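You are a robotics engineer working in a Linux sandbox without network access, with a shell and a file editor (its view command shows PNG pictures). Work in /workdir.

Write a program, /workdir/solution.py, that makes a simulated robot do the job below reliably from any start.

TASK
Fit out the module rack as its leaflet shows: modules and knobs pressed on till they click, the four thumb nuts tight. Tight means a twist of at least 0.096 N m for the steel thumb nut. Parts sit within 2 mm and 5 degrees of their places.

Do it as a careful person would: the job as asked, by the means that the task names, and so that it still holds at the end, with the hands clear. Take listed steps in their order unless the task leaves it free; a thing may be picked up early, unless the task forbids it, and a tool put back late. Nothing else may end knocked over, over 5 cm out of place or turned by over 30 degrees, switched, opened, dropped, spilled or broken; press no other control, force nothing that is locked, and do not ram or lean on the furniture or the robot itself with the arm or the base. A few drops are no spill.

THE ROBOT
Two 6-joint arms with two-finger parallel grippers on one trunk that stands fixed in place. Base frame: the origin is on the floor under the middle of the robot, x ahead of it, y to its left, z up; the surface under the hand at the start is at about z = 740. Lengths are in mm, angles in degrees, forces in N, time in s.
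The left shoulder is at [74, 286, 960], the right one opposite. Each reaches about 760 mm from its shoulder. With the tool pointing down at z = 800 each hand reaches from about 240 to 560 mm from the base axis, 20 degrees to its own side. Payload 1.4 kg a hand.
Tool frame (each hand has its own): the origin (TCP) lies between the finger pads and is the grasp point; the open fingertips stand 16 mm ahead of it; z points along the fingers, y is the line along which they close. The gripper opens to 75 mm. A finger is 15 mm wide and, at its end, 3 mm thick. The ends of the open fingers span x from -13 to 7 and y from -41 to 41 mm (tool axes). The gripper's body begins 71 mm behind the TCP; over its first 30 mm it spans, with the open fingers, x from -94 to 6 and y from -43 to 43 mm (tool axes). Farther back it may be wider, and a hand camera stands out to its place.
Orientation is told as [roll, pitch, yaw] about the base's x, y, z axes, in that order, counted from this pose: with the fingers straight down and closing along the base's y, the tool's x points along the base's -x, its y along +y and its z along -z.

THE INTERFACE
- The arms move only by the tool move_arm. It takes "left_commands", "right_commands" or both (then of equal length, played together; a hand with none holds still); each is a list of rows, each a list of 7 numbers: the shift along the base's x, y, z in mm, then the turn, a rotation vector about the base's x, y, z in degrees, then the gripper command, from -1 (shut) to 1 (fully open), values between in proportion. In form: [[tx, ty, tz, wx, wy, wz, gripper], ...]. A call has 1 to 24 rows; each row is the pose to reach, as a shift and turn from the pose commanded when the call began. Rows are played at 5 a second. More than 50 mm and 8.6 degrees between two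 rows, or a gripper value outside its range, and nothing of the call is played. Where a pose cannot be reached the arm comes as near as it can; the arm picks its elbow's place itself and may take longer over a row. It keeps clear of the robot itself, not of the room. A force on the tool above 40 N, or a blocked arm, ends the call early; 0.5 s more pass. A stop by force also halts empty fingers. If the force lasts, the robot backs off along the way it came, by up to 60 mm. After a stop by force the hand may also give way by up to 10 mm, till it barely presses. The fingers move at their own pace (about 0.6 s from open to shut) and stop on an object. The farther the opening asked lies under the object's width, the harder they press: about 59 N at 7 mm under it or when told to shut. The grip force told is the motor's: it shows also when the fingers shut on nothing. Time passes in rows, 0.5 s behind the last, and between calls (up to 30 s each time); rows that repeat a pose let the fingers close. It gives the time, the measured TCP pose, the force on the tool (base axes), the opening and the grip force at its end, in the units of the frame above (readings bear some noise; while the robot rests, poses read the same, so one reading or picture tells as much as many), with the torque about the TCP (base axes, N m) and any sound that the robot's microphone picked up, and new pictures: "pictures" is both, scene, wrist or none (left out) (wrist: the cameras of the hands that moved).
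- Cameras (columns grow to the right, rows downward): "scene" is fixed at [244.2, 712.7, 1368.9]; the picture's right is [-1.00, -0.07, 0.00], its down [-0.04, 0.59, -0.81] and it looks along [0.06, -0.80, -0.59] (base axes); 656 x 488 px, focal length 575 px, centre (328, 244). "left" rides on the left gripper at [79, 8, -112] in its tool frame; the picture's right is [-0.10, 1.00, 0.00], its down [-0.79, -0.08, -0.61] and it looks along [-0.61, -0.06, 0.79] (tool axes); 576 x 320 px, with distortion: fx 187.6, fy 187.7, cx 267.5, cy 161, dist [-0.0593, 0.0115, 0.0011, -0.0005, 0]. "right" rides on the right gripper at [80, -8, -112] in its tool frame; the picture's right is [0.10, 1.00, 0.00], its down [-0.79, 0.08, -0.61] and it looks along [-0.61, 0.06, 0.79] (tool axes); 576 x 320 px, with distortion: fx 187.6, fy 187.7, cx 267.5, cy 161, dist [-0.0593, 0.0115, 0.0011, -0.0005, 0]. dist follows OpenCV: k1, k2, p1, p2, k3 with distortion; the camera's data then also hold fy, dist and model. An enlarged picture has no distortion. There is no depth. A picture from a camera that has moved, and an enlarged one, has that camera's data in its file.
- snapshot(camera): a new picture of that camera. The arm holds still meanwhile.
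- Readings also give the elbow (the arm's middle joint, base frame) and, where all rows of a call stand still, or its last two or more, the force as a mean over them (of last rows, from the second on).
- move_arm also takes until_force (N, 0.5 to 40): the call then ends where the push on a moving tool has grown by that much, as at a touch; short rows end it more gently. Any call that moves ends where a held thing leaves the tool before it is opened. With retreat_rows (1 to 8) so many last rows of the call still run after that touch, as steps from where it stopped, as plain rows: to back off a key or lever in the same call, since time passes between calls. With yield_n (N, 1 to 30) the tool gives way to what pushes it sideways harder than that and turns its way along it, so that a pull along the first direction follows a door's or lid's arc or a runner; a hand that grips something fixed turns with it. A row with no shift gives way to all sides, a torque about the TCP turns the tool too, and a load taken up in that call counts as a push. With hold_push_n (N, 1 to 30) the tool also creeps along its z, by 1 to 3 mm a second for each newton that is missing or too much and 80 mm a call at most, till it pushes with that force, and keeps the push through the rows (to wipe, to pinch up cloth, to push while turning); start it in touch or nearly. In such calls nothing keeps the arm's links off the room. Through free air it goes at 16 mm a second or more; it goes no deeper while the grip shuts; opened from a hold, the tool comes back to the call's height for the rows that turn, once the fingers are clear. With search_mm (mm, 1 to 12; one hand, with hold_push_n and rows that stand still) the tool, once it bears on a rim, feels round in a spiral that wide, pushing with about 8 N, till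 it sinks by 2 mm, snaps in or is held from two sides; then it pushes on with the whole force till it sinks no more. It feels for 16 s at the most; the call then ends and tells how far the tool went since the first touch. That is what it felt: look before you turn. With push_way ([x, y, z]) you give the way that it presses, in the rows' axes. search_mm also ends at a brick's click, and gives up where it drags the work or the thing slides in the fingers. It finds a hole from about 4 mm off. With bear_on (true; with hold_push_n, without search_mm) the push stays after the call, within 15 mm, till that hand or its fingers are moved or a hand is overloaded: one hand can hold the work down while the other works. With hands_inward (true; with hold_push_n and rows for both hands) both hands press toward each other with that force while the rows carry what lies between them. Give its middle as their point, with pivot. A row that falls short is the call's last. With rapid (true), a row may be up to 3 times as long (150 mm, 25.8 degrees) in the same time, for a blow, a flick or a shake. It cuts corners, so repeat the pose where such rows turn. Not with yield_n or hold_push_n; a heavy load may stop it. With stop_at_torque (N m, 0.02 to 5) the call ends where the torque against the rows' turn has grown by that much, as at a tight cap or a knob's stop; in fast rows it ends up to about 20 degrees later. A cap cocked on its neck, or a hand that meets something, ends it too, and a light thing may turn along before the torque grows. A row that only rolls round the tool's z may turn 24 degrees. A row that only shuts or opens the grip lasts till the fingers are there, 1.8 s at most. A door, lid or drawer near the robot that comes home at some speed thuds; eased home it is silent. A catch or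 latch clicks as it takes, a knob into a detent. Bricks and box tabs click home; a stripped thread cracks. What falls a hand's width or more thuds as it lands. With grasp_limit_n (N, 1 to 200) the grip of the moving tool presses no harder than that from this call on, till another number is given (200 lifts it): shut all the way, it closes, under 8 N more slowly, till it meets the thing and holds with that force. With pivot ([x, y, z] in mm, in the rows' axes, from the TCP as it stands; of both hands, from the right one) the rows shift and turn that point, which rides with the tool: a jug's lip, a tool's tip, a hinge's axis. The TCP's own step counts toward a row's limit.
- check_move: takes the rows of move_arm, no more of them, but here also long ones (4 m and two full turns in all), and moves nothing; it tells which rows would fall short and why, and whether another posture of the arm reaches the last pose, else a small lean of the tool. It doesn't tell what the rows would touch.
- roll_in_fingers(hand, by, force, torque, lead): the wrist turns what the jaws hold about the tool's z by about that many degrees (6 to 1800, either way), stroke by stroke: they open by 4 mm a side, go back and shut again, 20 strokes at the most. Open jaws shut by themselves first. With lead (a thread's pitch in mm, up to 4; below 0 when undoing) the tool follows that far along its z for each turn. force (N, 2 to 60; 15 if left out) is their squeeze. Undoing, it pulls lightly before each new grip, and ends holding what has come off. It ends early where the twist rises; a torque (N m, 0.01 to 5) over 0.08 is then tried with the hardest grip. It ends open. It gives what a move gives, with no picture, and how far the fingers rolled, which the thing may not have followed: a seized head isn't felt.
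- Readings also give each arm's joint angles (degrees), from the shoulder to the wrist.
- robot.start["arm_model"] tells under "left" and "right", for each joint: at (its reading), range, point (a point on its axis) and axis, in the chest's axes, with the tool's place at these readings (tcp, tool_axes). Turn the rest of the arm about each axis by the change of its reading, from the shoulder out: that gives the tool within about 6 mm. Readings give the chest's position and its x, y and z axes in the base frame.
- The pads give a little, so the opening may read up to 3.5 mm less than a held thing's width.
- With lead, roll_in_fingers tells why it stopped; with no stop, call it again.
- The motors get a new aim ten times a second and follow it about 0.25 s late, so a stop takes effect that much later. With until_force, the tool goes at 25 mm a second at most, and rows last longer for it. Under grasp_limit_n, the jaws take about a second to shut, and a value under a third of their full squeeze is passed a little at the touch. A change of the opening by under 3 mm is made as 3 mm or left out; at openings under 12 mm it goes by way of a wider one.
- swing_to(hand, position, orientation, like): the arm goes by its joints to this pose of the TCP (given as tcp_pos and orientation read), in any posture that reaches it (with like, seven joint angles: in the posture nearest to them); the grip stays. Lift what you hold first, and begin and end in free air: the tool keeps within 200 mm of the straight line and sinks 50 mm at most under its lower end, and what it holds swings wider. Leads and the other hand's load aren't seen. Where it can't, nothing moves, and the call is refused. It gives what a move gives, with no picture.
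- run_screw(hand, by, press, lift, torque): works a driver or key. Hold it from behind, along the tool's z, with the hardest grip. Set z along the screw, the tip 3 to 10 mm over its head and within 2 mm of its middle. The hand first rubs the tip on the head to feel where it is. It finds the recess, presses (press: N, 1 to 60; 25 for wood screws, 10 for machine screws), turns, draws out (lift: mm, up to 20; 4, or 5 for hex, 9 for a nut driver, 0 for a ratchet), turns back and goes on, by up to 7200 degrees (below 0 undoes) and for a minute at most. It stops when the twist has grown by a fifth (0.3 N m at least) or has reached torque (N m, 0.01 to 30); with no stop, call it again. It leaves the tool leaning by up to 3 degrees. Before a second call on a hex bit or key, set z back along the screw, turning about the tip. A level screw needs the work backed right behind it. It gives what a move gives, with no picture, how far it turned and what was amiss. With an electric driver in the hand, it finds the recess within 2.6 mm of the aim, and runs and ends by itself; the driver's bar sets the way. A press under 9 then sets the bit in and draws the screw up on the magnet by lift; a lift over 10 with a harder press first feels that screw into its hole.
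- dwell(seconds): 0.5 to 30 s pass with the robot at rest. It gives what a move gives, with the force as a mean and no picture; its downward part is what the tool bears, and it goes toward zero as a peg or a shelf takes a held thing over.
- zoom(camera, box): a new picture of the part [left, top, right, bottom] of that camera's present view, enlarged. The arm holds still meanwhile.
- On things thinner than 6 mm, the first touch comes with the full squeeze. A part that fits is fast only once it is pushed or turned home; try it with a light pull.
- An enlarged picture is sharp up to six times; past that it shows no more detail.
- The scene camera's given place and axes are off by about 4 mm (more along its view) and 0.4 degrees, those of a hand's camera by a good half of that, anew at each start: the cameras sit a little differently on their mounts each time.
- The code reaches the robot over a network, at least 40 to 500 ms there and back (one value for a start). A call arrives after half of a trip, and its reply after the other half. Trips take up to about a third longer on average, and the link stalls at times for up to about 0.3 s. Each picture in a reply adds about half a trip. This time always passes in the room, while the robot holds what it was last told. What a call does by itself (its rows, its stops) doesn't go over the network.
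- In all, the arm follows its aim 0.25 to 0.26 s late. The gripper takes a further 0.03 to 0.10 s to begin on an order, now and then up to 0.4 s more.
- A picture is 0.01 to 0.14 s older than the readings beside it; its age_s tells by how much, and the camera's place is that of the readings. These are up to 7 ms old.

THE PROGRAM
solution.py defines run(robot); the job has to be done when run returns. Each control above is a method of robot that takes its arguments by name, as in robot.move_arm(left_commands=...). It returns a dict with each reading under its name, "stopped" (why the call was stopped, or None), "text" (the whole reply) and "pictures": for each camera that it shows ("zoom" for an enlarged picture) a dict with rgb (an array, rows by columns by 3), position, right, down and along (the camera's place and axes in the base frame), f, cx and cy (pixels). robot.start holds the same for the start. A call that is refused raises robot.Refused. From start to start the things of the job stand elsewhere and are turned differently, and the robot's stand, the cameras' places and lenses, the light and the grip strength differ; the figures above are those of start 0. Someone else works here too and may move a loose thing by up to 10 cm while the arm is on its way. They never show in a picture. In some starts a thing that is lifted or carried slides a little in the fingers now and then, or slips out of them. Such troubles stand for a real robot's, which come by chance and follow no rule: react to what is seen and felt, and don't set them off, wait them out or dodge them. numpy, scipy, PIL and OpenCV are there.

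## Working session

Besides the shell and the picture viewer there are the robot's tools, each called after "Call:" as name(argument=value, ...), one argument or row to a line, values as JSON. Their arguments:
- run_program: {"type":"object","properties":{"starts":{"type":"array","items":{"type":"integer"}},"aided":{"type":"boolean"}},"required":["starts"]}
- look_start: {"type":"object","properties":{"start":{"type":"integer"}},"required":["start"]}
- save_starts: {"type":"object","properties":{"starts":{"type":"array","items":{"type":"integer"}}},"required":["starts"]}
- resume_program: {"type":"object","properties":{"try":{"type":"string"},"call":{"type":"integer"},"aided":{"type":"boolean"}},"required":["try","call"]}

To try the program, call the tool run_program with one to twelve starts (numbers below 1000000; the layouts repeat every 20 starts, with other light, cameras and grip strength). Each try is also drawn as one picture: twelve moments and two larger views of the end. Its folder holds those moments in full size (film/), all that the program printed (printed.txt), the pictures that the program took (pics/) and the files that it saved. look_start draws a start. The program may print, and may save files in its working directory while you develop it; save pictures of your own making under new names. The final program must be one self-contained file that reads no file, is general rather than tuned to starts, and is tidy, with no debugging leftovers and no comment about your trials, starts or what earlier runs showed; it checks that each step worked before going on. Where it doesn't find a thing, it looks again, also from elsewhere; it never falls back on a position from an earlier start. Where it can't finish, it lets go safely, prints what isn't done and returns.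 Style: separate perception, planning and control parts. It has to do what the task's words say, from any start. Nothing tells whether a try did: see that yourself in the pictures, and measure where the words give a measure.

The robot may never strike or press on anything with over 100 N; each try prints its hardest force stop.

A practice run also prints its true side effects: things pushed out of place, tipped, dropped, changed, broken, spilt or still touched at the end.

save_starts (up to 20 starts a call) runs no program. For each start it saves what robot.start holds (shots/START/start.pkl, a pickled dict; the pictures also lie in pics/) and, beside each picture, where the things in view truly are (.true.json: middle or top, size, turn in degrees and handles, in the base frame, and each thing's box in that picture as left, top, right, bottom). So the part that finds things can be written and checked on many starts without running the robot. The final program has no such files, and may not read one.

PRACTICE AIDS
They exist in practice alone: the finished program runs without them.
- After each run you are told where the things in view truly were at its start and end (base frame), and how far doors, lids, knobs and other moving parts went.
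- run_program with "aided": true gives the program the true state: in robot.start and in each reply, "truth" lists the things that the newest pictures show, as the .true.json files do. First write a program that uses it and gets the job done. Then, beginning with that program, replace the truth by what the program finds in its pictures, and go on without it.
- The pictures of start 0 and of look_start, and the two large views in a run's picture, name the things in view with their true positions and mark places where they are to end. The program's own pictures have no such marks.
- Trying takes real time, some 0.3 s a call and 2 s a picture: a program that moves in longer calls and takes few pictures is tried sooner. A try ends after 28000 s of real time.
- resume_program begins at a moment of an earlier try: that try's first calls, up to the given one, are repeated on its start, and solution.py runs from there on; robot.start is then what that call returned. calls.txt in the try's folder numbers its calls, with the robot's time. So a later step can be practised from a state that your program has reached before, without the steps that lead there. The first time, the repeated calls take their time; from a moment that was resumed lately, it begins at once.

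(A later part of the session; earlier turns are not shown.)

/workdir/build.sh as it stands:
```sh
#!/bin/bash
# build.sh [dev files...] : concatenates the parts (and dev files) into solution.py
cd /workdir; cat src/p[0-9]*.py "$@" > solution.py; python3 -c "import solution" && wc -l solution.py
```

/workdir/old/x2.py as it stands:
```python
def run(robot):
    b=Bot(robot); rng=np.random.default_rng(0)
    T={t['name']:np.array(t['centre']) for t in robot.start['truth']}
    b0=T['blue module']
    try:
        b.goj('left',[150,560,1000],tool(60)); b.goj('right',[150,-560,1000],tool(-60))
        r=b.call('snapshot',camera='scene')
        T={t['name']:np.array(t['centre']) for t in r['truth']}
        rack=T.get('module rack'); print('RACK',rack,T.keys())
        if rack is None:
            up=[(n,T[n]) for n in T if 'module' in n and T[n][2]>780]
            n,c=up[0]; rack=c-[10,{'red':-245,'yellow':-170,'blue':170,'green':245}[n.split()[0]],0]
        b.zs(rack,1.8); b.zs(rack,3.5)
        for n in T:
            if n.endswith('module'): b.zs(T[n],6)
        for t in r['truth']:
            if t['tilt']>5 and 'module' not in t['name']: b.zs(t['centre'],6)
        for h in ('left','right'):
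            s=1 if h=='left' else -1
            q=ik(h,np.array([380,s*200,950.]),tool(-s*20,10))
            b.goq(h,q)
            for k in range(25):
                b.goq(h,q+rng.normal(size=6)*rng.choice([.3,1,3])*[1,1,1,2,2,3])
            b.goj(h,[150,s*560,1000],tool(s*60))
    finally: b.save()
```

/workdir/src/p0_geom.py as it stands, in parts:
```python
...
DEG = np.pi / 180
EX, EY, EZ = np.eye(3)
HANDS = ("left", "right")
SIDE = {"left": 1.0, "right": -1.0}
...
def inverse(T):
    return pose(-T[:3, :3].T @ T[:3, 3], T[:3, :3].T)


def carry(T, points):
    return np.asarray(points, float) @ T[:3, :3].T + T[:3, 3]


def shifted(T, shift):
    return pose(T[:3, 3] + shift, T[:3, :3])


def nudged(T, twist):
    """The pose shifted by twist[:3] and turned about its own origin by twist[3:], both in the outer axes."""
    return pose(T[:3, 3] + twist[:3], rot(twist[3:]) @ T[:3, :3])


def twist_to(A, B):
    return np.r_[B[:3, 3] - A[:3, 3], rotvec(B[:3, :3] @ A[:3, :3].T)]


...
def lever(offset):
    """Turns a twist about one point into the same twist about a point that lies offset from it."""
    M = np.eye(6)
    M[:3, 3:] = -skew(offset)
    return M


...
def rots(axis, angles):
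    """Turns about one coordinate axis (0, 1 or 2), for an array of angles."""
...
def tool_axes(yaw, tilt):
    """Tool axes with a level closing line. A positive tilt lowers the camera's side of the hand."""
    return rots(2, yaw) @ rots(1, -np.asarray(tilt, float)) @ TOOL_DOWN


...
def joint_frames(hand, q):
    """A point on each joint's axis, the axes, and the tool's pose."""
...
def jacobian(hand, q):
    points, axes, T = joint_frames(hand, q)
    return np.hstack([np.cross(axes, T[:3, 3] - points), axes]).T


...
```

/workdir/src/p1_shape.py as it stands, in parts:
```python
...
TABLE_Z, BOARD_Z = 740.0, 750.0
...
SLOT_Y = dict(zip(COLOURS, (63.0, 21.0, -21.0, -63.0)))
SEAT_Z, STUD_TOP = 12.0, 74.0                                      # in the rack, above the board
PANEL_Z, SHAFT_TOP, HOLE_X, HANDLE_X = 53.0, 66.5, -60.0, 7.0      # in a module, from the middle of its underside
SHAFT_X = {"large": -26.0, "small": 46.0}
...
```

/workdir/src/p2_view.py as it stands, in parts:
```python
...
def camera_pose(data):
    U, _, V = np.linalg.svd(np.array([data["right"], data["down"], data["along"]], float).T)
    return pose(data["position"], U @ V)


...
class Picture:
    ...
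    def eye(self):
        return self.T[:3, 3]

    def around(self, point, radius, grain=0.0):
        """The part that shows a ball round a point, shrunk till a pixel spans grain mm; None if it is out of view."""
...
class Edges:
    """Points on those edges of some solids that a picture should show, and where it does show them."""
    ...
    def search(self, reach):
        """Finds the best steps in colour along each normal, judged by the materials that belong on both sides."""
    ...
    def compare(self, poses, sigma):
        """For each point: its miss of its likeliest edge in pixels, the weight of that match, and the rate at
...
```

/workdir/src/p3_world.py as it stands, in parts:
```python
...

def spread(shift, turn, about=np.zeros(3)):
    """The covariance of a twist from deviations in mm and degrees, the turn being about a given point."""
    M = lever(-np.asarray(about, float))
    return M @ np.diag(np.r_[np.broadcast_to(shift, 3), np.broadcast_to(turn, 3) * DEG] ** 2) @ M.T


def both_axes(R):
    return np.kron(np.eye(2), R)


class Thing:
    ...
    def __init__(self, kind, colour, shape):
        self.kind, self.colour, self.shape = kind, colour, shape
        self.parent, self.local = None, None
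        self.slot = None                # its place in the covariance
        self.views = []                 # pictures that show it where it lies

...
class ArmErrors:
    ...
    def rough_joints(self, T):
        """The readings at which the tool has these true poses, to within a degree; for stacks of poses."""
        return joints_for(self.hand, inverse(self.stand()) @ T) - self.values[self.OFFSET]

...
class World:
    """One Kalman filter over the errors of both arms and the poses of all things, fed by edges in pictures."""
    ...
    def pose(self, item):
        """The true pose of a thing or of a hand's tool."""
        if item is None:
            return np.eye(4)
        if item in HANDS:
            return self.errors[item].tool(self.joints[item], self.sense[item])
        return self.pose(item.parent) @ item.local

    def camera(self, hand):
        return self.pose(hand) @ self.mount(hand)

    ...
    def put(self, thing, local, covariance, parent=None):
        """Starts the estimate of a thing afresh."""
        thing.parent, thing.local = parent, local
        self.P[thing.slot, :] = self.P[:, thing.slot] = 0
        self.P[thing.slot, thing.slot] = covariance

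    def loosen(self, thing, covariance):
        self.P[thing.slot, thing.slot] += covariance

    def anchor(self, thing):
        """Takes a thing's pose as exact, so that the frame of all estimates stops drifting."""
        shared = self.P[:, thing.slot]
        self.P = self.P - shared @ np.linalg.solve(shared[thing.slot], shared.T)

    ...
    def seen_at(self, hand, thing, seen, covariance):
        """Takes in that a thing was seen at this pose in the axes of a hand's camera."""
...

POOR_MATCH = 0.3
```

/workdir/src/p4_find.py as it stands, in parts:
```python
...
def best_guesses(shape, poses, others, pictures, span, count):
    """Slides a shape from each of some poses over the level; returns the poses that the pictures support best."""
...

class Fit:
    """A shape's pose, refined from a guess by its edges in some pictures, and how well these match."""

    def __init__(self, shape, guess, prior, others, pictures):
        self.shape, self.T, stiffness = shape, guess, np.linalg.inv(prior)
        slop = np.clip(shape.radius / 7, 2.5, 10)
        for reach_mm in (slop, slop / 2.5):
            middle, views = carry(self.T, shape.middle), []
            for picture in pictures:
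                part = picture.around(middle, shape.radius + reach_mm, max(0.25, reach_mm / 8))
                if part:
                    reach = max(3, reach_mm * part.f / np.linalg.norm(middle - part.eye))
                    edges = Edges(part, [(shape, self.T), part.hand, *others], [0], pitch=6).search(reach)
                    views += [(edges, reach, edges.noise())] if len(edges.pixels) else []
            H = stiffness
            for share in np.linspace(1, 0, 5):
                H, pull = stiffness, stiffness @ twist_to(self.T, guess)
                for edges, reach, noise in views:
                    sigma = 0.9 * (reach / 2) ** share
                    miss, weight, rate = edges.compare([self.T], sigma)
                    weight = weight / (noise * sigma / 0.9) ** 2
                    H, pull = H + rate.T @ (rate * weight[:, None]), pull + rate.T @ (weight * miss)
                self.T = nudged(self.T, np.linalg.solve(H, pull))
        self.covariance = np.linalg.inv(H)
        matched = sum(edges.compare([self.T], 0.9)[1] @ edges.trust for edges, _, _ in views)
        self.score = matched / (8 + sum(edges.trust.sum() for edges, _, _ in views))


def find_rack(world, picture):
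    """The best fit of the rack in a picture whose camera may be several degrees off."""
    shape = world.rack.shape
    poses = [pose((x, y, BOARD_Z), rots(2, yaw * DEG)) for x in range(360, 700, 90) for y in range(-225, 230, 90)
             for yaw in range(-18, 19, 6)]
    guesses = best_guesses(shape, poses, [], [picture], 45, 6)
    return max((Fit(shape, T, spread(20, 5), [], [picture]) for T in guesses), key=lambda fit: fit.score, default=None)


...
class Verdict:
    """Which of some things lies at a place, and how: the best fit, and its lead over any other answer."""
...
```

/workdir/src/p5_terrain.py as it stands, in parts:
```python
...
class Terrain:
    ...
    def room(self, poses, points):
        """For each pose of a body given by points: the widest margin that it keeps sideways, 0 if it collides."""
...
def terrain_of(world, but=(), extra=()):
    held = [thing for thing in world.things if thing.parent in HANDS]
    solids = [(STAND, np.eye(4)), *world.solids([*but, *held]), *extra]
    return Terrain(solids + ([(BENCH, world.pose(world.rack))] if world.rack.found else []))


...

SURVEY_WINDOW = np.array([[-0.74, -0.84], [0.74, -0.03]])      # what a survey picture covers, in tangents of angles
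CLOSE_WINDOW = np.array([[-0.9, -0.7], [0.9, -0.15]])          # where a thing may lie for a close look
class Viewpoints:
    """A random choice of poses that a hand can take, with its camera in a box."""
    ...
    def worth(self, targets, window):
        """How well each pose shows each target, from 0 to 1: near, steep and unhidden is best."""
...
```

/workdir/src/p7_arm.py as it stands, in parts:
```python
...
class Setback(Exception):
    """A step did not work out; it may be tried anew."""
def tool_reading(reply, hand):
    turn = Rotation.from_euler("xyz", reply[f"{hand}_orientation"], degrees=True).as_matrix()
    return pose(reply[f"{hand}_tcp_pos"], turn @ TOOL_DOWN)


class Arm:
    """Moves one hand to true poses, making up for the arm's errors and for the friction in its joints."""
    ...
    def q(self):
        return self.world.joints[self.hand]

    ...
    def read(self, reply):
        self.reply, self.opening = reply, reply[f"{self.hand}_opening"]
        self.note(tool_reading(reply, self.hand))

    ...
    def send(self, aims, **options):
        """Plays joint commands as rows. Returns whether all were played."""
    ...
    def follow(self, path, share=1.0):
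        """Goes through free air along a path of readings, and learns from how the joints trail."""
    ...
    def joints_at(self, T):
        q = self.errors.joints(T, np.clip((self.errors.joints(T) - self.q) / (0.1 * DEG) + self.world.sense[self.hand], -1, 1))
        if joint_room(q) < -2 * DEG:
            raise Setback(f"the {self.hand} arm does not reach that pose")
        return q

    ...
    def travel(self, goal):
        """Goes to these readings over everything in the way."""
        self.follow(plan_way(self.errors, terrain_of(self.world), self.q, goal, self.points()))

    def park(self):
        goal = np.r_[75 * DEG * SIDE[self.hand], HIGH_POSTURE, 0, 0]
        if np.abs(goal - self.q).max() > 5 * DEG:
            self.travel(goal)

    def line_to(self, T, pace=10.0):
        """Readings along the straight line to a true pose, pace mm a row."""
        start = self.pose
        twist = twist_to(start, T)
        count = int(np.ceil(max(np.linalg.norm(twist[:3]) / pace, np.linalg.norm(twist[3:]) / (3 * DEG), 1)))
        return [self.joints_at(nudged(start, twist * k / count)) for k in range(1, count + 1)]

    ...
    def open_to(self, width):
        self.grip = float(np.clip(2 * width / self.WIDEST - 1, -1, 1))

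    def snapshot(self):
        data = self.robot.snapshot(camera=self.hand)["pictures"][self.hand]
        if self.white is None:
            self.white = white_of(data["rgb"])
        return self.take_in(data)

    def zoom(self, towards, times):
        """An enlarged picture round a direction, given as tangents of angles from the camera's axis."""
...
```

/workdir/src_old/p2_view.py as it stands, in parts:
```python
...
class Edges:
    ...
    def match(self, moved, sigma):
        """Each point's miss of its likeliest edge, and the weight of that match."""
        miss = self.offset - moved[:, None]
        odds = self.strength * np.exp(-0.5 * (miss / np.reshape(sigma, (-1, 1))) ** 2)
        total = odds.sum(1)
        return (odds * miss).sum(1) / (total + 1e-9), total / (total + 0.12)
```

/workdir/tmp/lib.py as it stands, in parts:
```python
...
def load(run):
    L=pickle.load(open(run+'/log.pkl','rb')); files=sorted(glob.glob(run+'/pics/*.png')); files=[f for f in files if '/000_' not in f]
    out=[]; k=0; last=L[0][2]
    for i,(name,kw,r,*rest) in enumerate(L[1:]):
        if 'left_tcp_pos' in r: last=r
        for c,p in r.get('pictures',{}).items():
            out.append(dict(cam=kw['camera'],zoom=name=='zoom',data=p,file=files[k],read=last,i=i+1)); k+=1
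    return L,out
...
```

View /workdir/tmp/a.png

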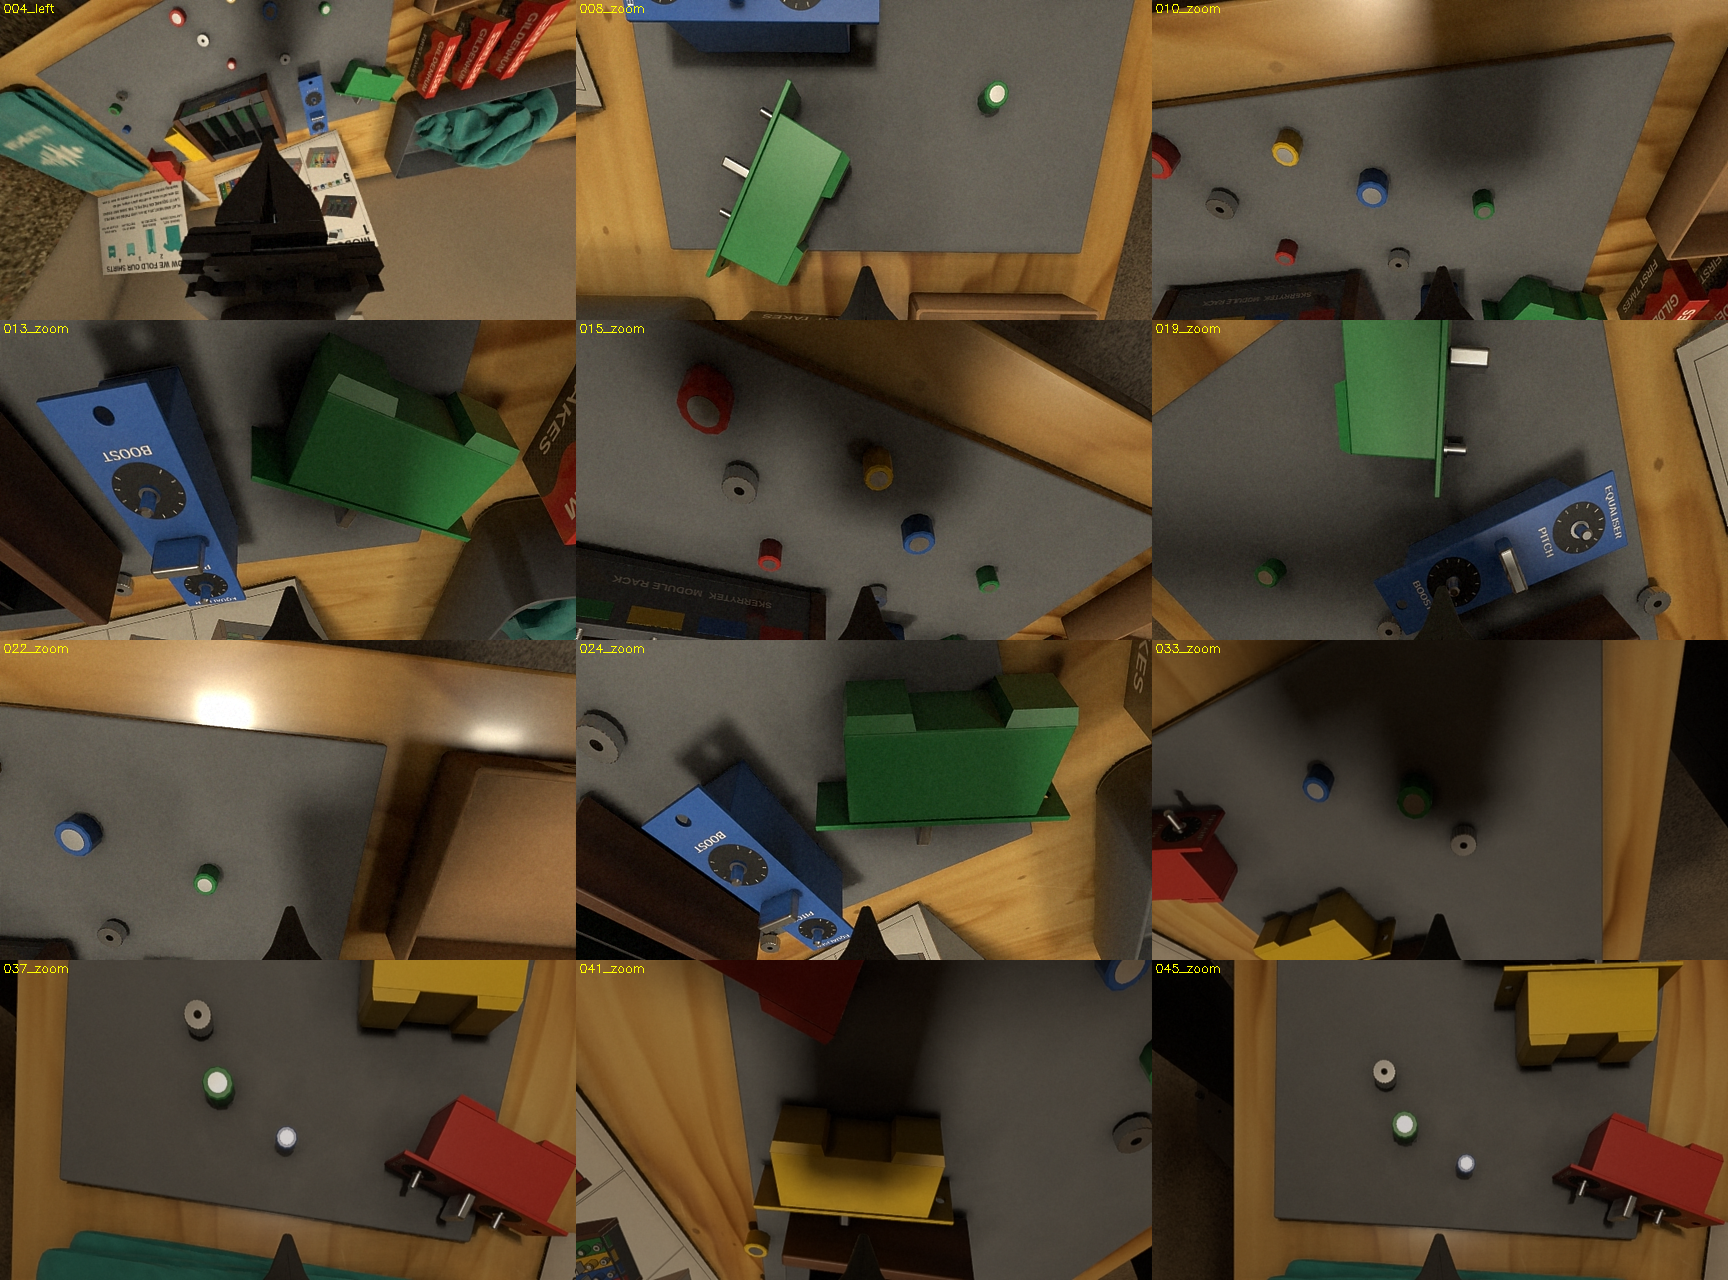

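```bash
cd /workdir && python3 - <<'E'
import re
p='src/p3_world.py'; s=open(p).read()
s=s.replace("\n\nPOOR_MATCH = 0.3\n","").rstrip('\n')+'\n'
s=s.replace("def spread(shift","POOR_MATCH = 0.3        # with fewer of its edges found, a thing is not where it is thought to be\n\n\ndef spread(shift")
s=s.replace('''    def loosen(self, thing, covariance):
''','''    def hand_over(self, thing, parent):
        """Keeps a thing's pose relative to another parent from now on."""
        T, base = self.pose(thing), self.pose(parent)
        change = np.eye(len(self.P))
        change[thing.slot] = both_axes(base[:3, :3].T) @ (self.rate(thing) - lever((T - base)[:3, 3]) @ self.rate(parent))
        self.P = change @ self.P @ change.T
        thing.parent, thing.local = parent, inverse(base) @ T

    def loosen(self, thing, covariance):
''')
open(p,'w').write(s)
p='src/p4_find.py'; s=open(p).read()
a=s.index('class Fit:'); b=s.index('def find_rack')
s=s[:a]+'''class Fit:
    """A shape's pose, refined from a guess by its edges in some pictures, and how well these match."""

    CAMERA_SLOP = 0.8       # how far the pictures may disagree about a place

    def __init__(self, shape, guess, prior, others, pictures):
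        self.shape, self.T = shape, guess
        stiffness = np.eye(6 + 3 * len(pictures)) / self.CAMERA_SLOP ** 2
        stiffness[:6, :6] = np.linalg.inv(prior)
        offsets, slop = np.zeros((len(pictures), 3)), np.clip(shape.radius / 7, 2.5, 10)
        for reach_mm in (slop, slop / 2.5):
            middle, views = carry(self.T, shape.middle), []
            for k, picture in enumerate(pictures):
                part = picture.around(middle, shape.radius + reach_mm, max(0.25, reach_mm / 8))
                if part:
                    reach = max(3, reach_mm * part.f / np.linalg.norm(middle - part.eye))
                    edges = Edges(part, [(shape, shifted(self.T, offsets[k])), part.hand, *others], [0], pitch=6)
                    views += [(k, edges.search(reach), reach, edges.noise())] if len(edges.pixels) else []
            for share in np.linspace(1, 0, 5):
                H, pull = stiffness, stiffness @ np.r_[twist_to(self.T, guess), -offsets.ravel()]
                for k, edges, reach, noise in views:
                    sigma = 0.9 * (reach / 2) ** share
                    miss, weight, rate = edges.compare([shifted(self.T, offsets[k])], sigma)
                    weight = weight / (noise * sigma / 0.9) ** 2
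                    rate = np.hstack([rate, np.kron(np.arange(len(pictures)) == k, rate[:, :3])])
                    H, pull = H + rate.T @ (rate * weight[:, None]), pull + rate.T @ (weight * miss)
                step = np.linalg.solve(H, pull)
                self.T, offsets = nudged(self.T, step[:6]), offsets + step[6:].reshape(-1, 3)
        self.covariance = np.linalg.inv(H)[:6, :6]
        matched = sum(edges.compare([shifted(self.T, offsets[k])], 0.9)[1] @ edges.trust for k, edges, _, _ in views)
        self.score = matched / (8 + sum(edges.trust.sum() for _, edges, _, _ in views))


'''+s[b:]
open(p,'w').write(s)
E
cat > src/p8_scout.py <<'E'


# ======================================================================================================
# Control: looking for things
# ======================================================================================================

class Scout:
    """Leads the hands' cameras to where they find the things, and keeps the estimates fresh."""

    LOCK_ON = [(370, 90, -15, 12), (400, 170, -40, 15), (330, 20, -35, 18), (420, 120, 15, 15)]     # x, y, yaw, tilt

    def __init__(self, world, arms):
        self.world, self.arms = world, arms
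        self.rng = np.random.default_rng(0)
        self.album = []                 # the pictures of the present search

    def use(self, hand):
        """Clears the bench of the other arm."""
        for other, arm in self.arms.items():
            if other != hand:
                arm.park()
        return self.arms[hand]

    def observe(self, arm, picture):
        return self.world.observe(picture, arm.hand, arm.opening)

    def look(self, arm, point, times):
        """Takes in an enlarged picture round a point; returns it, and how well the things in it matched."""
        local = carry(inverse(self.world.camera(arm.hand)), point)
        picture = arm.zoom(local[:2] / local[2], times)
        return picture, self.observe(arm, picture)

    def look_at(self, arm, thing, times):
        return self.look(arm, carry(self.world.pose(thing), thing.shape.middle), times)[1].get(thing, 0.0)

    def viewpoints(self, hand, centre, low, high, count=2500):
        return Viewpoints(self.world, terrain_of(self.world), hand, centre + low, centre + high, count, self.rng)

    def lock_on(self, arm):
        """Finds the rack in a wide picture, which ties this arm's readings to the room."""
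        world, side = self.world, SIDE[arm.hand]
        arm.open_to(LOOKING_WIDTH)
        for x, y, yaw, tilt in self.LOCK_ON:
            arm.travel(arm.errors.joints(pose((x, y * side, 1010), tool_axes(yaw * side * DEG, tilt * DEG))))
            wide = arm.snapshot()
            fit = find_rack(world, wide)
            if fit and fit.score > 0.57:
                break
        else:
            raise Setback("the rack is not to be seen")
        if not world.rack.found:
            level = pose((*fit.T[:2, 3], BOARD_Z), rots(2, np.arctan2(fit.T[1, 0], fit.T[0, 0])))
            world.put(world.rack, level, spread((60, 60, 0.1), (0.05, 0.05, 10)))
        world.seen_at(arm.hand, world.rack, inverse(wide.T) @ fit.T, 4 * fit.covariance + spread(1, 0.3))
        self.observe(arm, wide)
        if not world.board.found:
            guess = world.pose(world.rack) @ pose((-60, 0, 0))
            level = best_guesses(world.board.shape, [guess], world.solids(), [wide], 40, 1)[0]
            world.put(world.board, level, spread((5, 5, 0.1), (0.05, 0.05, 1)))
        self.album.append(self.look(arm, world.pose(world.rack)[:3, 3] - 30 * EX, 2)[0])

    def calibrate(self, arm, count):
        """Looks at the rack from those postures in which the arm's errors are least known."""
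        world, centre = self.world, self.world.pose(self.world.rack)[:3, 3]
        views = self.viewpoints(arm.hand, centre, [-260, -300, 190], [120, 300, 330])
        poses = views.poses[views.worth(centre[None] + 70 * EZ, CLOSE_WINDOW)[:, 0] > 0.35][:150]
        joints = arm.errors.rough_joints(poses)
        for _ in range(count):
            rates = [lever(centre - T[:3, 3]) @ arm.errors.rate(q, 0.0) for q, T in zip(joints, poses)]
            shared = np.zeros((6, len(world.P)))
            doubts = []
            for rate in rates:
                shared[:, world.arm_slot[arm.hand]] = rate
                relative = (shared - world.rate(world.rack)) * np.repeat([1, 150], 3)[:, None]
                doubts.append(np.trace(relative @ world.P @ relative.T))
            arm.travel(arm.joints_at(poses[np.argmax(doubts)]))
            self.observe(arm, arm.snapshot())
            self.album.append(self.look(arm, centre + 30 * EZ, 2)[0])
E
python3 - <<'E'
p='/workdir/src/p5_terrain.py'; s=open(p).read()
s=s.replace("SURVEY_WINDOW = np","LOOKING_WIDTH = 24.0                                           # the opening at which the fingers hide least\nSURVEY_WINDOW = np")
open(p,'w').write(s)
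E
cat > tmp/dev.py <<'E'


# ---- development harness ----
import pickle, time, traceback
np.set_printoptions(precision=2, suppress=True, linewidth=200)
D6 = np.array([1, 1, 1, 57.3, 57.3, 57.3])
SPY = []
def log(*a):
    with open('trace.txt', 'a') as f: print('[%d]' % (len(SPY[0].log) - 1), *[('%.2f' % x if isinstance(x, (float, np.floating)) else x) for x in a], file=f)
class Spy:
    def __init__(s, robot):
        s._r = robot; s.start = robot.start; s.Refused = robot.Refused; s.log = [('start', {}, s.strip(robot.start), None)]; SPY[:] = [s]
    def strip(s, r):
        d = {k: v for k, v in r.items() if k != 'pictures'}
        d['pictures'] = {c: {k: v for k, v in p.items() if k != 'rgb'} for c, p in r.get('pictures', {}).items()}
        return d
    def __getattr__(s, name):
        def call(**kw):
            r = getattr(s._r, name)(**kw); s.log.append((name, kw, s.strip(r), {}))
            return r
        return call
    def save(s): pickle.dump(s.log, open('log.pkl', 'wb'))
def extras(r):
    usual = ('tcp_pos','orientation','contact_force','moment','opening','grip_force','joint angles','elbow','chest','clock','text','truth','pictures','allow a turn')
    return {k: v for k, v in r.items() if v is not None and not any(u in k for u in usual)}
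def status(arm):
    r = arm.reply; h = arm.hand
    return f"F{np.array(r[h+'_contact_force'])} M{np.array(r[h+'_moment'])} op {r[h+'_opening']} gf {r[h+'_grip_force']} lag{(arm.aim-arm.q)/DEG} {extras(r) or ''}"
def overlay(world, p, name):
    solids = world.solids() + [p.hand]; E = Edges(p, solids, range(len(solids))).search(3)
    im = np.ascontiguousarray(np.clip(p.image[:, :, ::-1] * 1.3, 0, 255).astype(np.uint8)); miss, w, _ = E.compare([T for _, T in solids], 1.0)
    for px, ww in zip(E.pixels, w): cv2.circle(im, tuple(int(v) for v in np.round(px * 16)), 14, (0, 255, 0) if ww > .4 else (255, 0, 255), -1, cv2.LINE_AA, 4)
    cv2.imwrite(name, im, [cv2.IMWRITE_JPEG_QUALITY, 88])
_observe = World.observe
def observe_logged(self, picture, hand, opening):
    before = self.camera(hand); sc = _observe(self, picture, hand, opening)
    log('  see', hand[0], 'f%.0f' % picture.f, 'cam', twist_to(before, picture.T) * D6, ' '.join(''.join(w[0] for w in str(t).split()) + '%.2f' % v for t, v in sc.items()))
    overlay(self, picture, 'o%04d.jpg' % (len(SPY[0].log) - 1))
    return sc
World.observe = observe_logged
E
cat > tmp/e2.py <<'E'
def truth_place(robot, world, name, k=0):
    ts=[t for t in robot.start['truth'] if t['name']==name]
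    return np.array(ts[k]['centre'])
def setup(robot, hands=HANDS):
    spy=Spy(robot)
    world=World({h:inverse(tool_reading(robot.start,h))@camera_pose(robot.start['pictures'][h]) for h in HANDS})
    arms={h:Arm(spy,world,h) for h in HANDS}; scout=Scout(world,arms)
    for h in hands:
        arm=scout.use(h); scout.lock_on(arm); scout.calibrate(arm,3)
        if h==hands[0]: world.anchor(world.board)
    return spy,world,arms,scout
def close_find(scout, arm, things, place, span):
    world=scout.world
    V=scout.viewpoints(arm.hand,place,[-200,-200,170],[200,200,260]); w=V.worth(place[None]+[0,0,45],CLOSE_WINDOW)[:,0]
    arm.travel(arm.joints_at(V.poses[np.argmax(w)]))
    pics=[scout.look(arm,place,2)[0]]
    if things[0].kind!='module': pics=[scout.look(arm,place,4)[0]]
    v=Verdict(world,things,place,pics,span); log('verdict',v.thing,v.score,v.lead,v.fit.T[:3,3])
    world.put(v.thing,v.fit.T,v.fit.covariance+spread((1.5,1.5,0),(0,0,.5)))
    return v.thing
def go(arm,T,pace=10,tries=5,within=.6):
    arm.follow(arm.line_to(T,pace)); e=[arm.miss(T)]
    for _ in range(tries):
        if e[-1]<within: break
        arm.follow(arm.line_to(T),share=.85); e.append(arm.miss(T))
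    log('go',np.array(e),twist_to(T,arm.pose)*D6,status(arm))
def hold(arm,n=3,**o):
    arm.send([arm.aim]*n,**o); log('hold',status(arm))
def pick(scout,arm,thing,G,width,spare):
    world=scout.world; goal=lambda: world.pose(thing)@G; z=2 if thing.kind=='module' else 4
    arm.open_to(width+spare); arm.travel(arm.joints_at(shifted(goal(),60*EZ)))
    scout.look_at(arm,thing,2)
    go(arm,shifted(goal(),22*EZ),tries=0); scout.look_at(arm,thing,z)
    go(arm,goal(),pace=6,within=.8); scout.look_at(arm,thing,z)
    arm.open_to(0); hold(arm,5)
    world.hand_over(thing,arm.hand); world.loosen(thing,spread(1,2,thing.local[:3,:3]@thing.shape.middle))
    log('inhand',twist_to(inverse(G),thing.local)*D6)
    go(arm,shifted(arm.pose,40*EZ),tries=0); scout.look_at(arm,thing,z); log('inhand',twist_to(inverse(G),thing.local)*D6)
def bring(scout,arm,thing,target,height,z):
    world=scout.world; goal=lambda h: shifted(target(),h*EZ)@inverse(thing.local)
    arm.travel(arm.joints_at(goal(height+25)))
    world.loosen(thing,spread(.5,1)); scout.look_at(arm,thing,2)
    go(arm,goal(height),pace=6,tries=0); scout.look_at(arm,thing,z)
    go(arm,goal(height)); scout.look_at(arm,thing,z)
    return goal
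def push_steps(arm,rel,step,count,stop=lambda:False):
    for k in range(count):
        arm.aim0=arm.aim.copy(); dq=np.linalg.solve(jacobian(arm.hand,arm.q),np.r_[-step*EZ,0,0,0])
        arm.send([arm.aim+dq]*2); log('push',k,rel(),status(arm))
        if stop() or arm.reply['stopped']: break
def run(robot):
    try:
        spy,world,arms,scout=setup(robot,('left',)); arm=arms['left']
        log('rack',world.pose(world.rack)[:3,3])
        m=world.modules['blue']; close_find(scout,arm,[m],truth_place(robot,world,'blue module')*[1,1,0]+750*EZ,35)
        pick(scout,arm,m,pose((HANDLE_X,0,66+6),tool_axes(0,12*DEG)),26,18)
        seat=lambda: world.pose(world.rack)@pose((0,SLOT_Y['blue'],SEAT_Z))
        goal=bring(scout,arm,m,seat,58,2); rel=lambda t=m,s=seat: twist_to(s(),world.pose(t))*D6
        for h in (48,36,24,14,8):
            go(arm,goal(h),pace=5,tries=0); log('rel',rel())
        scout.look_at(arm,m,2)
        push_steps(arm,rel,2,22,lambda:'sound' in str(extras(arm.reply)))
        scout.look_at(arm,m,2); log('rel',rel())
        push_steps(arm,rel,2,2)
        arm.aim=arm.q.copy(); hold(arm); arm.open_to(44); hold(arm); world.hand_over(m,world.rack); world.loosen(m,spread(1,1))
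        go(arm,shifted(arm.pose,50*EZ),tries=0); scout.look_at(arm,m,2); log('rel',rel())
        # knob
        k=close_find(scout,arm,[t for t in world.knobs if t.colour=='blue'],truth_place(robot,world,'large blue knob'),20)
        G=inverse(world.pose(k))@pose(world.pose(k)[:3,3]+19*EZ,tool_axes(0,0)); G=inverse(world.pose(k))@pose(world.pose(k)[:3,3]+19*EZ,tool_axes(-30*DEG,10*DEG))
        k.local=k.local; pick(scout,arm,k,G,21,14)
        R0=world.pose(k)[:3,:3]; spin=rots(2,np.arctan2(R0[1,0],R0[0,0]))
        seatk=lambda: world.pose(m)@pose((SHAFT_X['large'],0,PANEL_Z+2),spin)
        goal=bring(scout,arm,k,seatk,15,4); relk=lambda: twist_to(seatk(),world.pose(k))*D6
        push_steps(arm,relk,2,25,lambda:'sound' in str(extras(arm.reply)))
        scout.look_at(arm,k,4); log('rel',relk())
        arm.aim=arm.q.copy(); hold(arm); arm.open_to(36); hold(arm); world.hand_over(k,m); world.loosen(k,spread(1,1))
        go(arm,shifted(arm.pose,40*EZ),tries=0); scout.look_at(arm,k,4); log('rel',relk())
        # nut
        ts=[np.array(t['centre']) for t in robot.start['truth'] if 'nut' in t['name']]; place=min(ts,key=lambda c:np.linalg.norm(c-[300,130,750]))
        n=close_find(scout,arm,world.nuts[:1],place,20)
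        G=inverse(world.pose(n))@pose(world.pose(n)[:3,3]+18*EZ,tool_axes(-40*DEG,0)); pick(scout,arm,n,G,18.3,14)
        R0=world.pose(n)[:3,:3]; spin=rots(2,np.arctan2(R0[1,0],R0[0,0]))
        seatn=lambda: world.pose(world.rack)@pose((HOLE_X,SLOT_Y['blue'],SEAT_Z+PANEL_Z),spin)
        goal=bring(scout,arm,n,seatn,13,4); reln=lambda: twist_to(seatn(),world.pose(n))*D6
        push_steps(arm,reln,1.5,7); scout.look_at(arm,n,4)
        for i in range(3):
            r=spy.roll_in_fingers(hand='left',by=720,force=15,torque=0.15,lead=0.8); arm.read(r); log('roll',reln(),status(arm),r['text'][-400:])
            scout.look(arm,seatn()[:3,3],5)
    except Exception: log(traceback.format_exc())
    finally: SPY[0].save()
E
./build.sh tmp/dev.py tmp/e2.py; python3 - <<'E'
import pickle
L=pickle.load(open('/workdir/runs/007_start12/log.pkl','rb')); print(type(L[0][2]['truth']), str(L[0][2]['truth'])[:300])
E
```

```text
1560 solution.py
<class 'list'> [{'name': 'red module', 'centre': [601.0, -302.0, 770.0], 'size': [41.0, 136.0, 73.0], 'yaw': 74.0, 'tilt': 88, 'foot_top_z': [748.0, 791.0]}, {'name': 'large red knob', 'centre': [310.0, -28.0, 758.0], 'size': [22.0, 22.0, 17.0], 'yaw': -176.0, 'tilt': 0, 'foot_top_z': [750.0, 767.0]}, {'name': 'sm
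```

Call:
run_program(
  starts=[1],
  aided=true,
)

```text
start 1: the program ran to its end; ended at 5 s after 1 calls; force stops 0; side effects: none; picture: runs/008_start1/film.png
truly, at the start (base frame, mm): red module middle [471.0, -225.0, 786.0], turned -90.0 degrees; large red knob middle [356.0, -131.0, 758.0], turned 89.0 degrees; small red knob middle [311.0, -109.0, 758.0], turned 4.0 degrees; steel thumb nut middle [261.0, -27.0, 756.0], turned 92.0 degrees; blue module middle [471.0, 190.0, 786.0], turned -90.0 degrees; large blue knob middle [283.0, 202.0, 758.0], turned -172.0 degrees; small blue knob middle [342.0, -205.0, 758.0], turned 13.0 degrees; steel thumb nut middle [420.0, 143.0, 756.0], turned -105.0 degrees; yellow module middle [471.0, -150.0, 786.0], turned -90.0 degrees; large yellow knob middle [308.0, -17.0, 758.0], turned 152.0 degrees; small yellow knob middle [419.0, -102.0, 758.0], turned -37.0 degrees; steel thumb nut middle [358.0, -25.0, 756.0], turned -121.0 degrees; green module middle [471.0, 265.0, 786.0], turned -90.0 degrees; large green knob middle [224.0, -140.0, 753.0], turned -50.0 degrees; small green knob middle [388.0, 335.0, 758.0], turned 6.0 degrees; steel thumb nut middle [324.0, -168.0, 756.0], turned -155.0 degrees
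truly, at the end (base frame, mm): red module middle [471.0, -225.0, 786.0], turned -90.0 degrees; large red knob middle [356.0, -131.0, 758.0], turned 89.0 degrees; small red knob middle [311.0, -109.0, 758.0], turned 4.0 degrees; steel thumb nut middle [261.0, -27.0, 756.0], turned 92.0 degrees; blue module middle [471.0, 190.0, 786.0], turned -90.0 degrees; large blue knob middle [283.0, 202.0, 758.0], turned -172.0 degrees; small blue knob middle [342.0, -205.0, 758.0], turned 13.0 degrees; steel thumb nut middle [420.0, 143.0, 756.0], turned -105.0 degrees; yellow module middle [471.0, -150.0, 786.0], turned -90.0 degrees; large yellow knob middle [308.0, -17.0, 758.0], turned 152.0 degrees; small yellow knob middle [419.0, -102.0, 758.0], turned -37.0 degrees; steel thumb nut middle [358.0, -25.0, 756.0], turned -121.0 degrees; green module middle [471.0, 265.0, 786.0], turned -90.0 degrees; large green knob middle [224.0, -140.0, 753.0], turned -50.0 degrees; small green knob middle [388.0, 335.0, 758.0], turned 6.0 degrees; steel thumb nut middle [324.0, -168.0, 756.0], turned -155.0 degrees
```

```bash
cd /workdir && cat runs/008_start1/trace.txt
```

```text
[1] Traceback (most recent call last):
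  File "solution.py", line 1523, in run
    spy,world,arms,scout=setup(robot,('left',)); arm=arms['left']
                         ~~~~~^^^^^^^^^^^^^^^^^
  File "solution.py", line 1479, in setup
    arm=scout.use(h); scout.lock_on(arm); scout.calibrate(arm,3)
  File "solution.py", line 1373, in use
    arm.park()
    ~~~~~~~~^^
  File "solution.py", line 1309, in park
    self.travel(goal)
    ~~~~~~~~~~~^^^^^^
  File "solution.py", line 1304, in travel
    self.follow(plan_way(self.errors, terrain_of(self.world), self.q, goal, self.points()))
    ~~~~~~~~~~~^^^^^^^^^^^^^^^^^^^^^^^^^^^^^^^^^^^^^^^^^^^^^^^^^^^^^^^^^^^^^^^^^^^^^^^^^^^^
  File "solution.py", line 1282, in follow
    raise Setback(f"the {self.hand} arm was stopped on its way")
<run_path>.Setback: the right arm was stopped on its way
```

```bash
cd /workdir && python3 - <<'E'
import pickle
L=pickle.load(open('/workdir/runs/008_start1/log.pkl','rb')); print(L[1][2]['text']); print(len(L[1][1]['right_commands'])); print(L[0][2]['right_joint angles'],L[0][2]['left_joint angles'],L[0][2]['right_tcp_pos'],L[0][2]['left_tcp_pos'])
for r in L[1][1]['right_commands'][:4]: print([round(v,1) for v in r])
E
cat runs/008_start1/calls.txt
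```

```text
clock: 5.0
left_tcp_pos: [259.1, 85.1, 1022.0]
left_orientation: [-0.5, -0.1, -0.1]
left_contact_force: [-0.6, 0.4, 0.5]
left_moment: [-0.02, -0.02, 0.0]
left_opening: 75.1
left_grip_force: 0.1
left_joint angles: [41.3, 11.9, 0.0, 81.8, 85.9, 89.7, 41.2]
left_elbow: [115.9, 251.2, 1218.0]
right_tcp_pos: [155.6, -612.8, 1018.3]
right_orientation: [-0.8, -13.5, -73.3]
right_contact_force: [-0.3, 0.7, 0.1]
right_moment: [-0.01, 0.05, -0.01]
right_opening: 75.1
right_grip_force: 0.0
right_joint angles: [-72.6, 9.9, 0.0, 84.3, 72.4, 90.9, 0.6]
right_elbow: [79.0, -361.9, 1220.0]
right joints allow a turn about the tool's z of: [120.0, -120.0]
the right forearm leant on something, up to 21 N
chest position: [-0.0, 0.1, 960.1]
chest axes: [[1.0, 0.0, 0.0], [0.0, 1.0, -0.0001], [0.0, 0.0001, 1.0]]
stops so far: 1
stopped in row 21 (right hand): the arm was blocked; the commanded pose is now the measured one
21
[28.6, 11.1, 0.0, 89.7, 78.6, 89.6, 28.3] [41.4, 11.9, 0.0, 81.8, 85.9, 89.7, 41.2] [301.0, -143.4, 991.3] [259.0, 85.2, 1021.9]
[19.2, -22.8, 6.1, 1.0, -2.1, -3.7, 1.0]
[32.7, -48.6, 7.0, 0.6, -3.0, -7.4, 1.0]
[43.3, -74.3, 8.0, 0.6, -3.6, -11.2, 1.0]
[51.5, -101.2, 9.1, 0.5, -4.3, -15.0, 1.0]
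1 5.0 s move_arm
```

View /workdir/runs/008_start1/film.png

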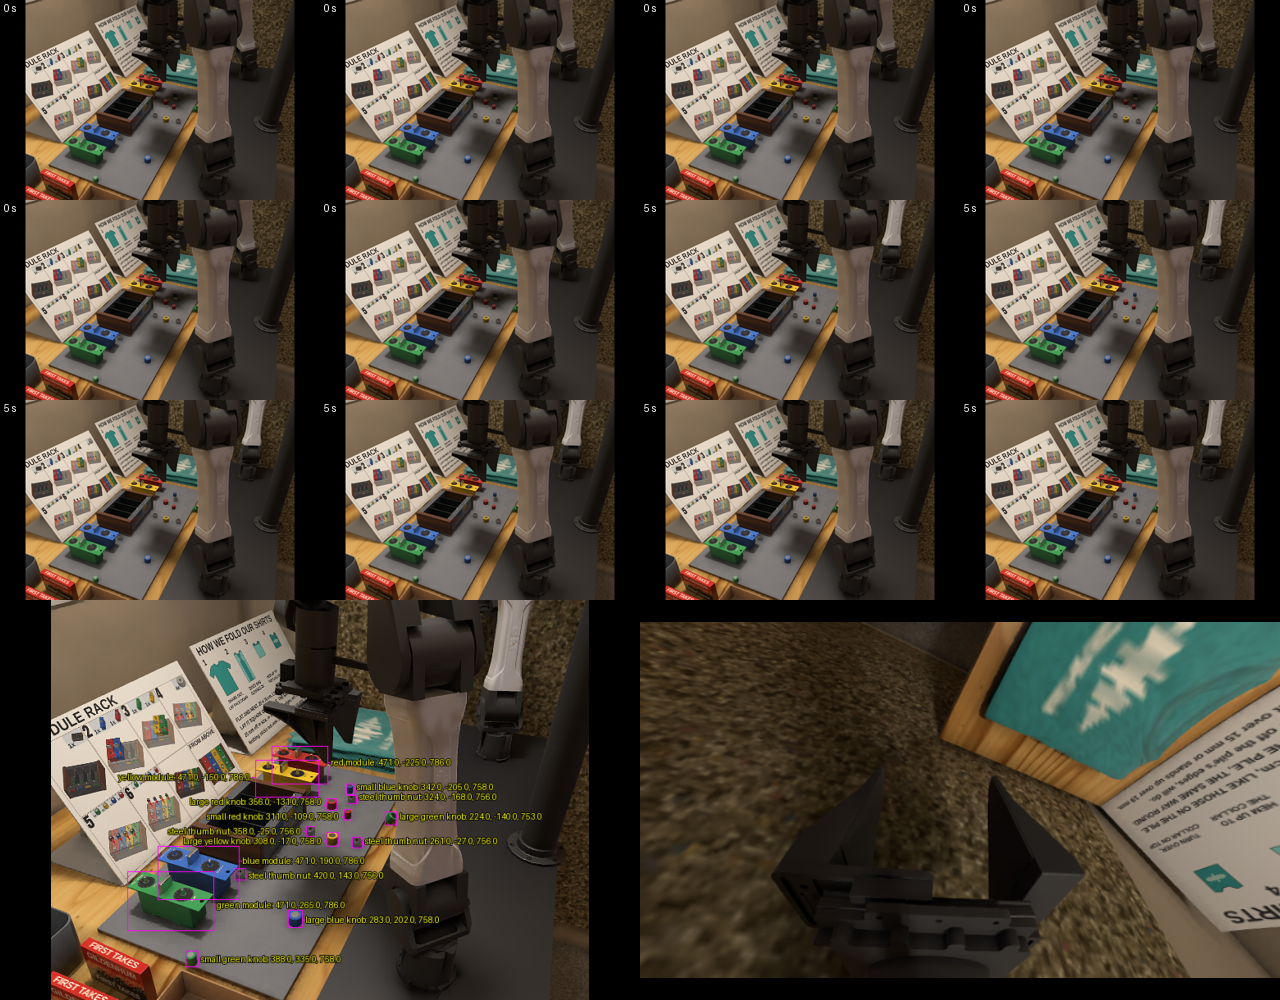

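```bash
cd /workdir && cat > tmp/e3.py <<'E'
def run(robot):
    spy=Spy(robot)
    try:
        world=World({h:inverse(tool_reading(robot.start,h))@camera_pose(robot.start['pictures'][h]) for h in HANDS})
        arms={h:Arm(spy,world,h) for h in HANDS}
        for h in HANDS: arms[h].open_to(24); arms[h].travel(np.array([0,-35,20,85,0,0])*DEG)
        for h in HANDS:
            for q in ([0,-35,20,10,0,0],[15*SIDE[h],-35,20,10,50*SIDE[h],0],[15*SIDE[h],-35,20,-20,60*SIDE[h],0]):
                arms[h].travel(np.array(q)*DEG); arms[h].snapshot(); log(h,arms[h].pose[:3,3])
    except Exception: log(traceback.format_exc())
    finally: spy.save()
E
./build.sh tmp/dev.py tmp/e3.py; python3 - <<'E'
exec(open('/workdir/tmp/lib.py').read())
for q in ([0,-35,20,85,0,0],[0,-35,20,10,0,0],[-15,-35,20,10,-50,0],[-15,-35,20,-20,-60,0]):
    p,a,T=joint_frames('right',np.array(q)*DEG); print(p[2:5].round(),T[:3,3].round(),T[:3,2])
E
```

```text
1481 solution.py
[[ -71. -300. 1176.]
 [ 150. -300. 1298.]
 [ 175. -300. 1228.]] [ 191. -300. 1057.] [ 0.34  0.   -0.94]
[[ -71. -300. 1176.]
 [ 150. -300. 1298.]
 [ 223. -300. 1304.]] [ 393. -300. 1275.] [1.   0.   0.09]
[[ -67. -266. 1176.]
 [ 147. -323. 1298.]
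 [ 218. -342. 1304.]] [ 291. -494. 1270.] [ 0.42 -0.91  0.06]
[[ -67. -266. 1176.]
 [ 147. -323. 1298.]
 [ 205. -339. 1340.]] [ 258. -502. 1352.] [ 0.17 -0.94  0.29]
```

```bash
cd /workdir && sed -i 's/for q in (.*):/for q in ([0,-25,15,10,0,0],[-10*SIDE[h],-25,15,10,70*SIDE[h],0],[-10*SIDE[h],-25,15,45,80*SIDE[h],-45*SIDE[h]]):/; s/\[0,-35,20,85,0,0\]/[0,-25,15,85,0,0]/' tmp/e3.py && ./build.sh tmp/dev.py tmp/e3.py
```

```text
1481 solution.py
```

Call:
run_program(
  starts=[1,11],
)

```text
start 1: the program ran to its end; ended at 25 s after 14 calls; force stops 0; side effects: none; picture: runs/009_start1/film.png
truly, at the start (base frame, mm): red module middle [471.0, -225.0, 786.0], turned -90.0 degrees; large red knob middle [356.0, -131.0, 758.0], turned 89.0 degrees; small red knob middle [311.0, -109.0, 758.0], turned 4.0 degrees; steel thumb nut middle [261.0, -27.0, 756.0], turned 92.0 degrees; blue module middle [471.0, 190.0, 786.0], turned -90.0 degrees; large blue knob middle [283.0, 202.0, 758.0], turned -172.0 degrees; small blue knob middle [342.0, -205.0, 758.0], turned 13.0 degrees; steel thumb nut middle [420.0, 143.0, 756.0], turned -105.0 degrees; yellow module middle [471.0, -150.0, 786.0], turned -90.0 degrees; large yellow knob middle [308.0, -17.0, 758.0], turned 152.0 degrees; small yellow knob middle [419.0, -102.0, 758.0], turned -37.0 degrees; steel thumb nut middle [358.0, -25.0, 756.0], turned -121.0 degrees; green module middle [471.0, 265.0, 786.0], turned -90.0 degrees; large green knob middle [224.0, -140.0, 753.0], turned -50.0 degrees; small green knob middle [388.0, 335.0, 758.0], turned 6.0 degrees; steel thumb nut middle [324.0, -168.0, 756.0], turned -155.0 degrees
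truly, at the end (base frame, mm): red module middle [471.0, -225.0, 786.0], turned -90.0 degrees; large red knob middle [356.0, -131.0, 758.0], turned 89.0 degrees; small red knob middle [311.0, -109.0, 758.0], turned 4.0 degrees; steel thumb nut middle [261.0, -27.0, 756.0], turned 92.0 degrees; blue module middle [471.0, 190.0, 786.0], turned -90.0 degrees; large blue knob middle [283.0, 202.0, 758.0], turned -172.0 degrees; small blue knob middle [342.0, -205.0, 758.0], turned 13.0 degrees; steel thumb nut middle [420.0, 143.0, 756.0], turned -105.0 degrees; yellow module middle [471.0, -150.0, 786.0], turned -90.0 degrees; large yellow knob middle [308.0, -17.0, 758.0], turned 152.0 degrees; steel thumb nut middle [358.0, -25.0, 756.0], turned -121.0 degrees; green module middle [471.0, 265.0, 786.0], turned -90.0 degrees; large green knob middle [224.0, -140.0, 753.0], turned -50.0 degrees; small green knob middle [388.0, 335.0, 758.0], turned 6.0 degrees; steel thumb nut middle [324.0, -168.0, 756.0], turned -155.0 degrees; folded teal t-shirt middle [415.0, -479.0, 769.0], turned -89.0 degrees

start 11: the program ran to its end; ended at 24 s after 14 calls; force stops 0; side effects: none; picture: runs/009_start11/film.png
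truly, at the start (base frame, mm): red module middle [521.0, -325.0, 786.0], turned -90.0 degrees; large red knob middle [318.0, -180.0, 758.0], turned -84.0 degrees; steel thumb nut middle [377.0, -144.0, 756.0], turned -105.0 degrees; blue module middle [521.0, 90.0, 786.0], turned -90.0 degrees; large blue knob middle [428.0, 113.0, 758.0], turned 80.0 degrees; small blue knob middle [298.0, -113.0, 758.0], turned -170.0 degrees; steel thumb nut middle [611.0, 26.0, 756.0], turned 170.0 degrees; yellow module middle [513.0, -223.0, 770.0], turned 85.0 degrees; large yellow knob middle [407.0, -208.0, 758.0], turned 28.0 degrees; small yellow knob middle [359.0, -248.0, 758.0], turned 147.0 degrees; steel thumb nut middle [361.0, 104.0, 756.0], turned -136.0 degrees; green module middle [568.0, 178.0, 770.0], turned 54.0 degrees; large green knob middle [366.0, -303.0, 758.0], turned 96.0 degrees; small green knob middle [271.0, 102.0, 748.0], turned 104.0 degrees; steel thumb nut middle [354.0, 0.0, 756.0], turned -54.0 degrees; grey project board middle [451.0, -80.0, 745.0], turned -90.0 degrees
truly, at the end (base frame, mm): red module middle [521.0, -325.0, 786.0], turned -90.0 degrees; large red knob middle [318.0, -180.0, 758.0], turned -84.0 degrees; steel thumb nut middle [377.0, -144.0, 756.0], turned -105.0 degrees; blue module middle [521.0, 90.0, 786.0], turned -90.0 degrees; large blue knob middle [428.0, 113.0, 758.0], turned 80.0 degrees; small blue knob middle [298.0, -113.0, 758.0], turned -170.0 degrees; yellow module middle [513.0, -223.0, 770.0], turned 85.0 degrees; large yellow knob middle [407.0, -208.0, 758.0], turned 28.0 degrees; small yellow knob middle [359.0, -248.0, 758.0], turned 147.0 degrees; steel thumb nut middle [361.0, 104.0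, 756.0], turned -136.0 degrees; green module middle [568.0, 178.0, 770.0], turned 54.0 degrees; large green knob middle [366.0, -303.0, 758.0], turned 96.0 degrees; small green knob middle [271.0, 102.0, 748.0], turned 104.0 degrees; steel thumb nut middle [354.0, 0.0, 756.0], turned -54.0 degrees; tape tray middle [354.0, 375.0, 765.0], turned -90.0 degrees
```

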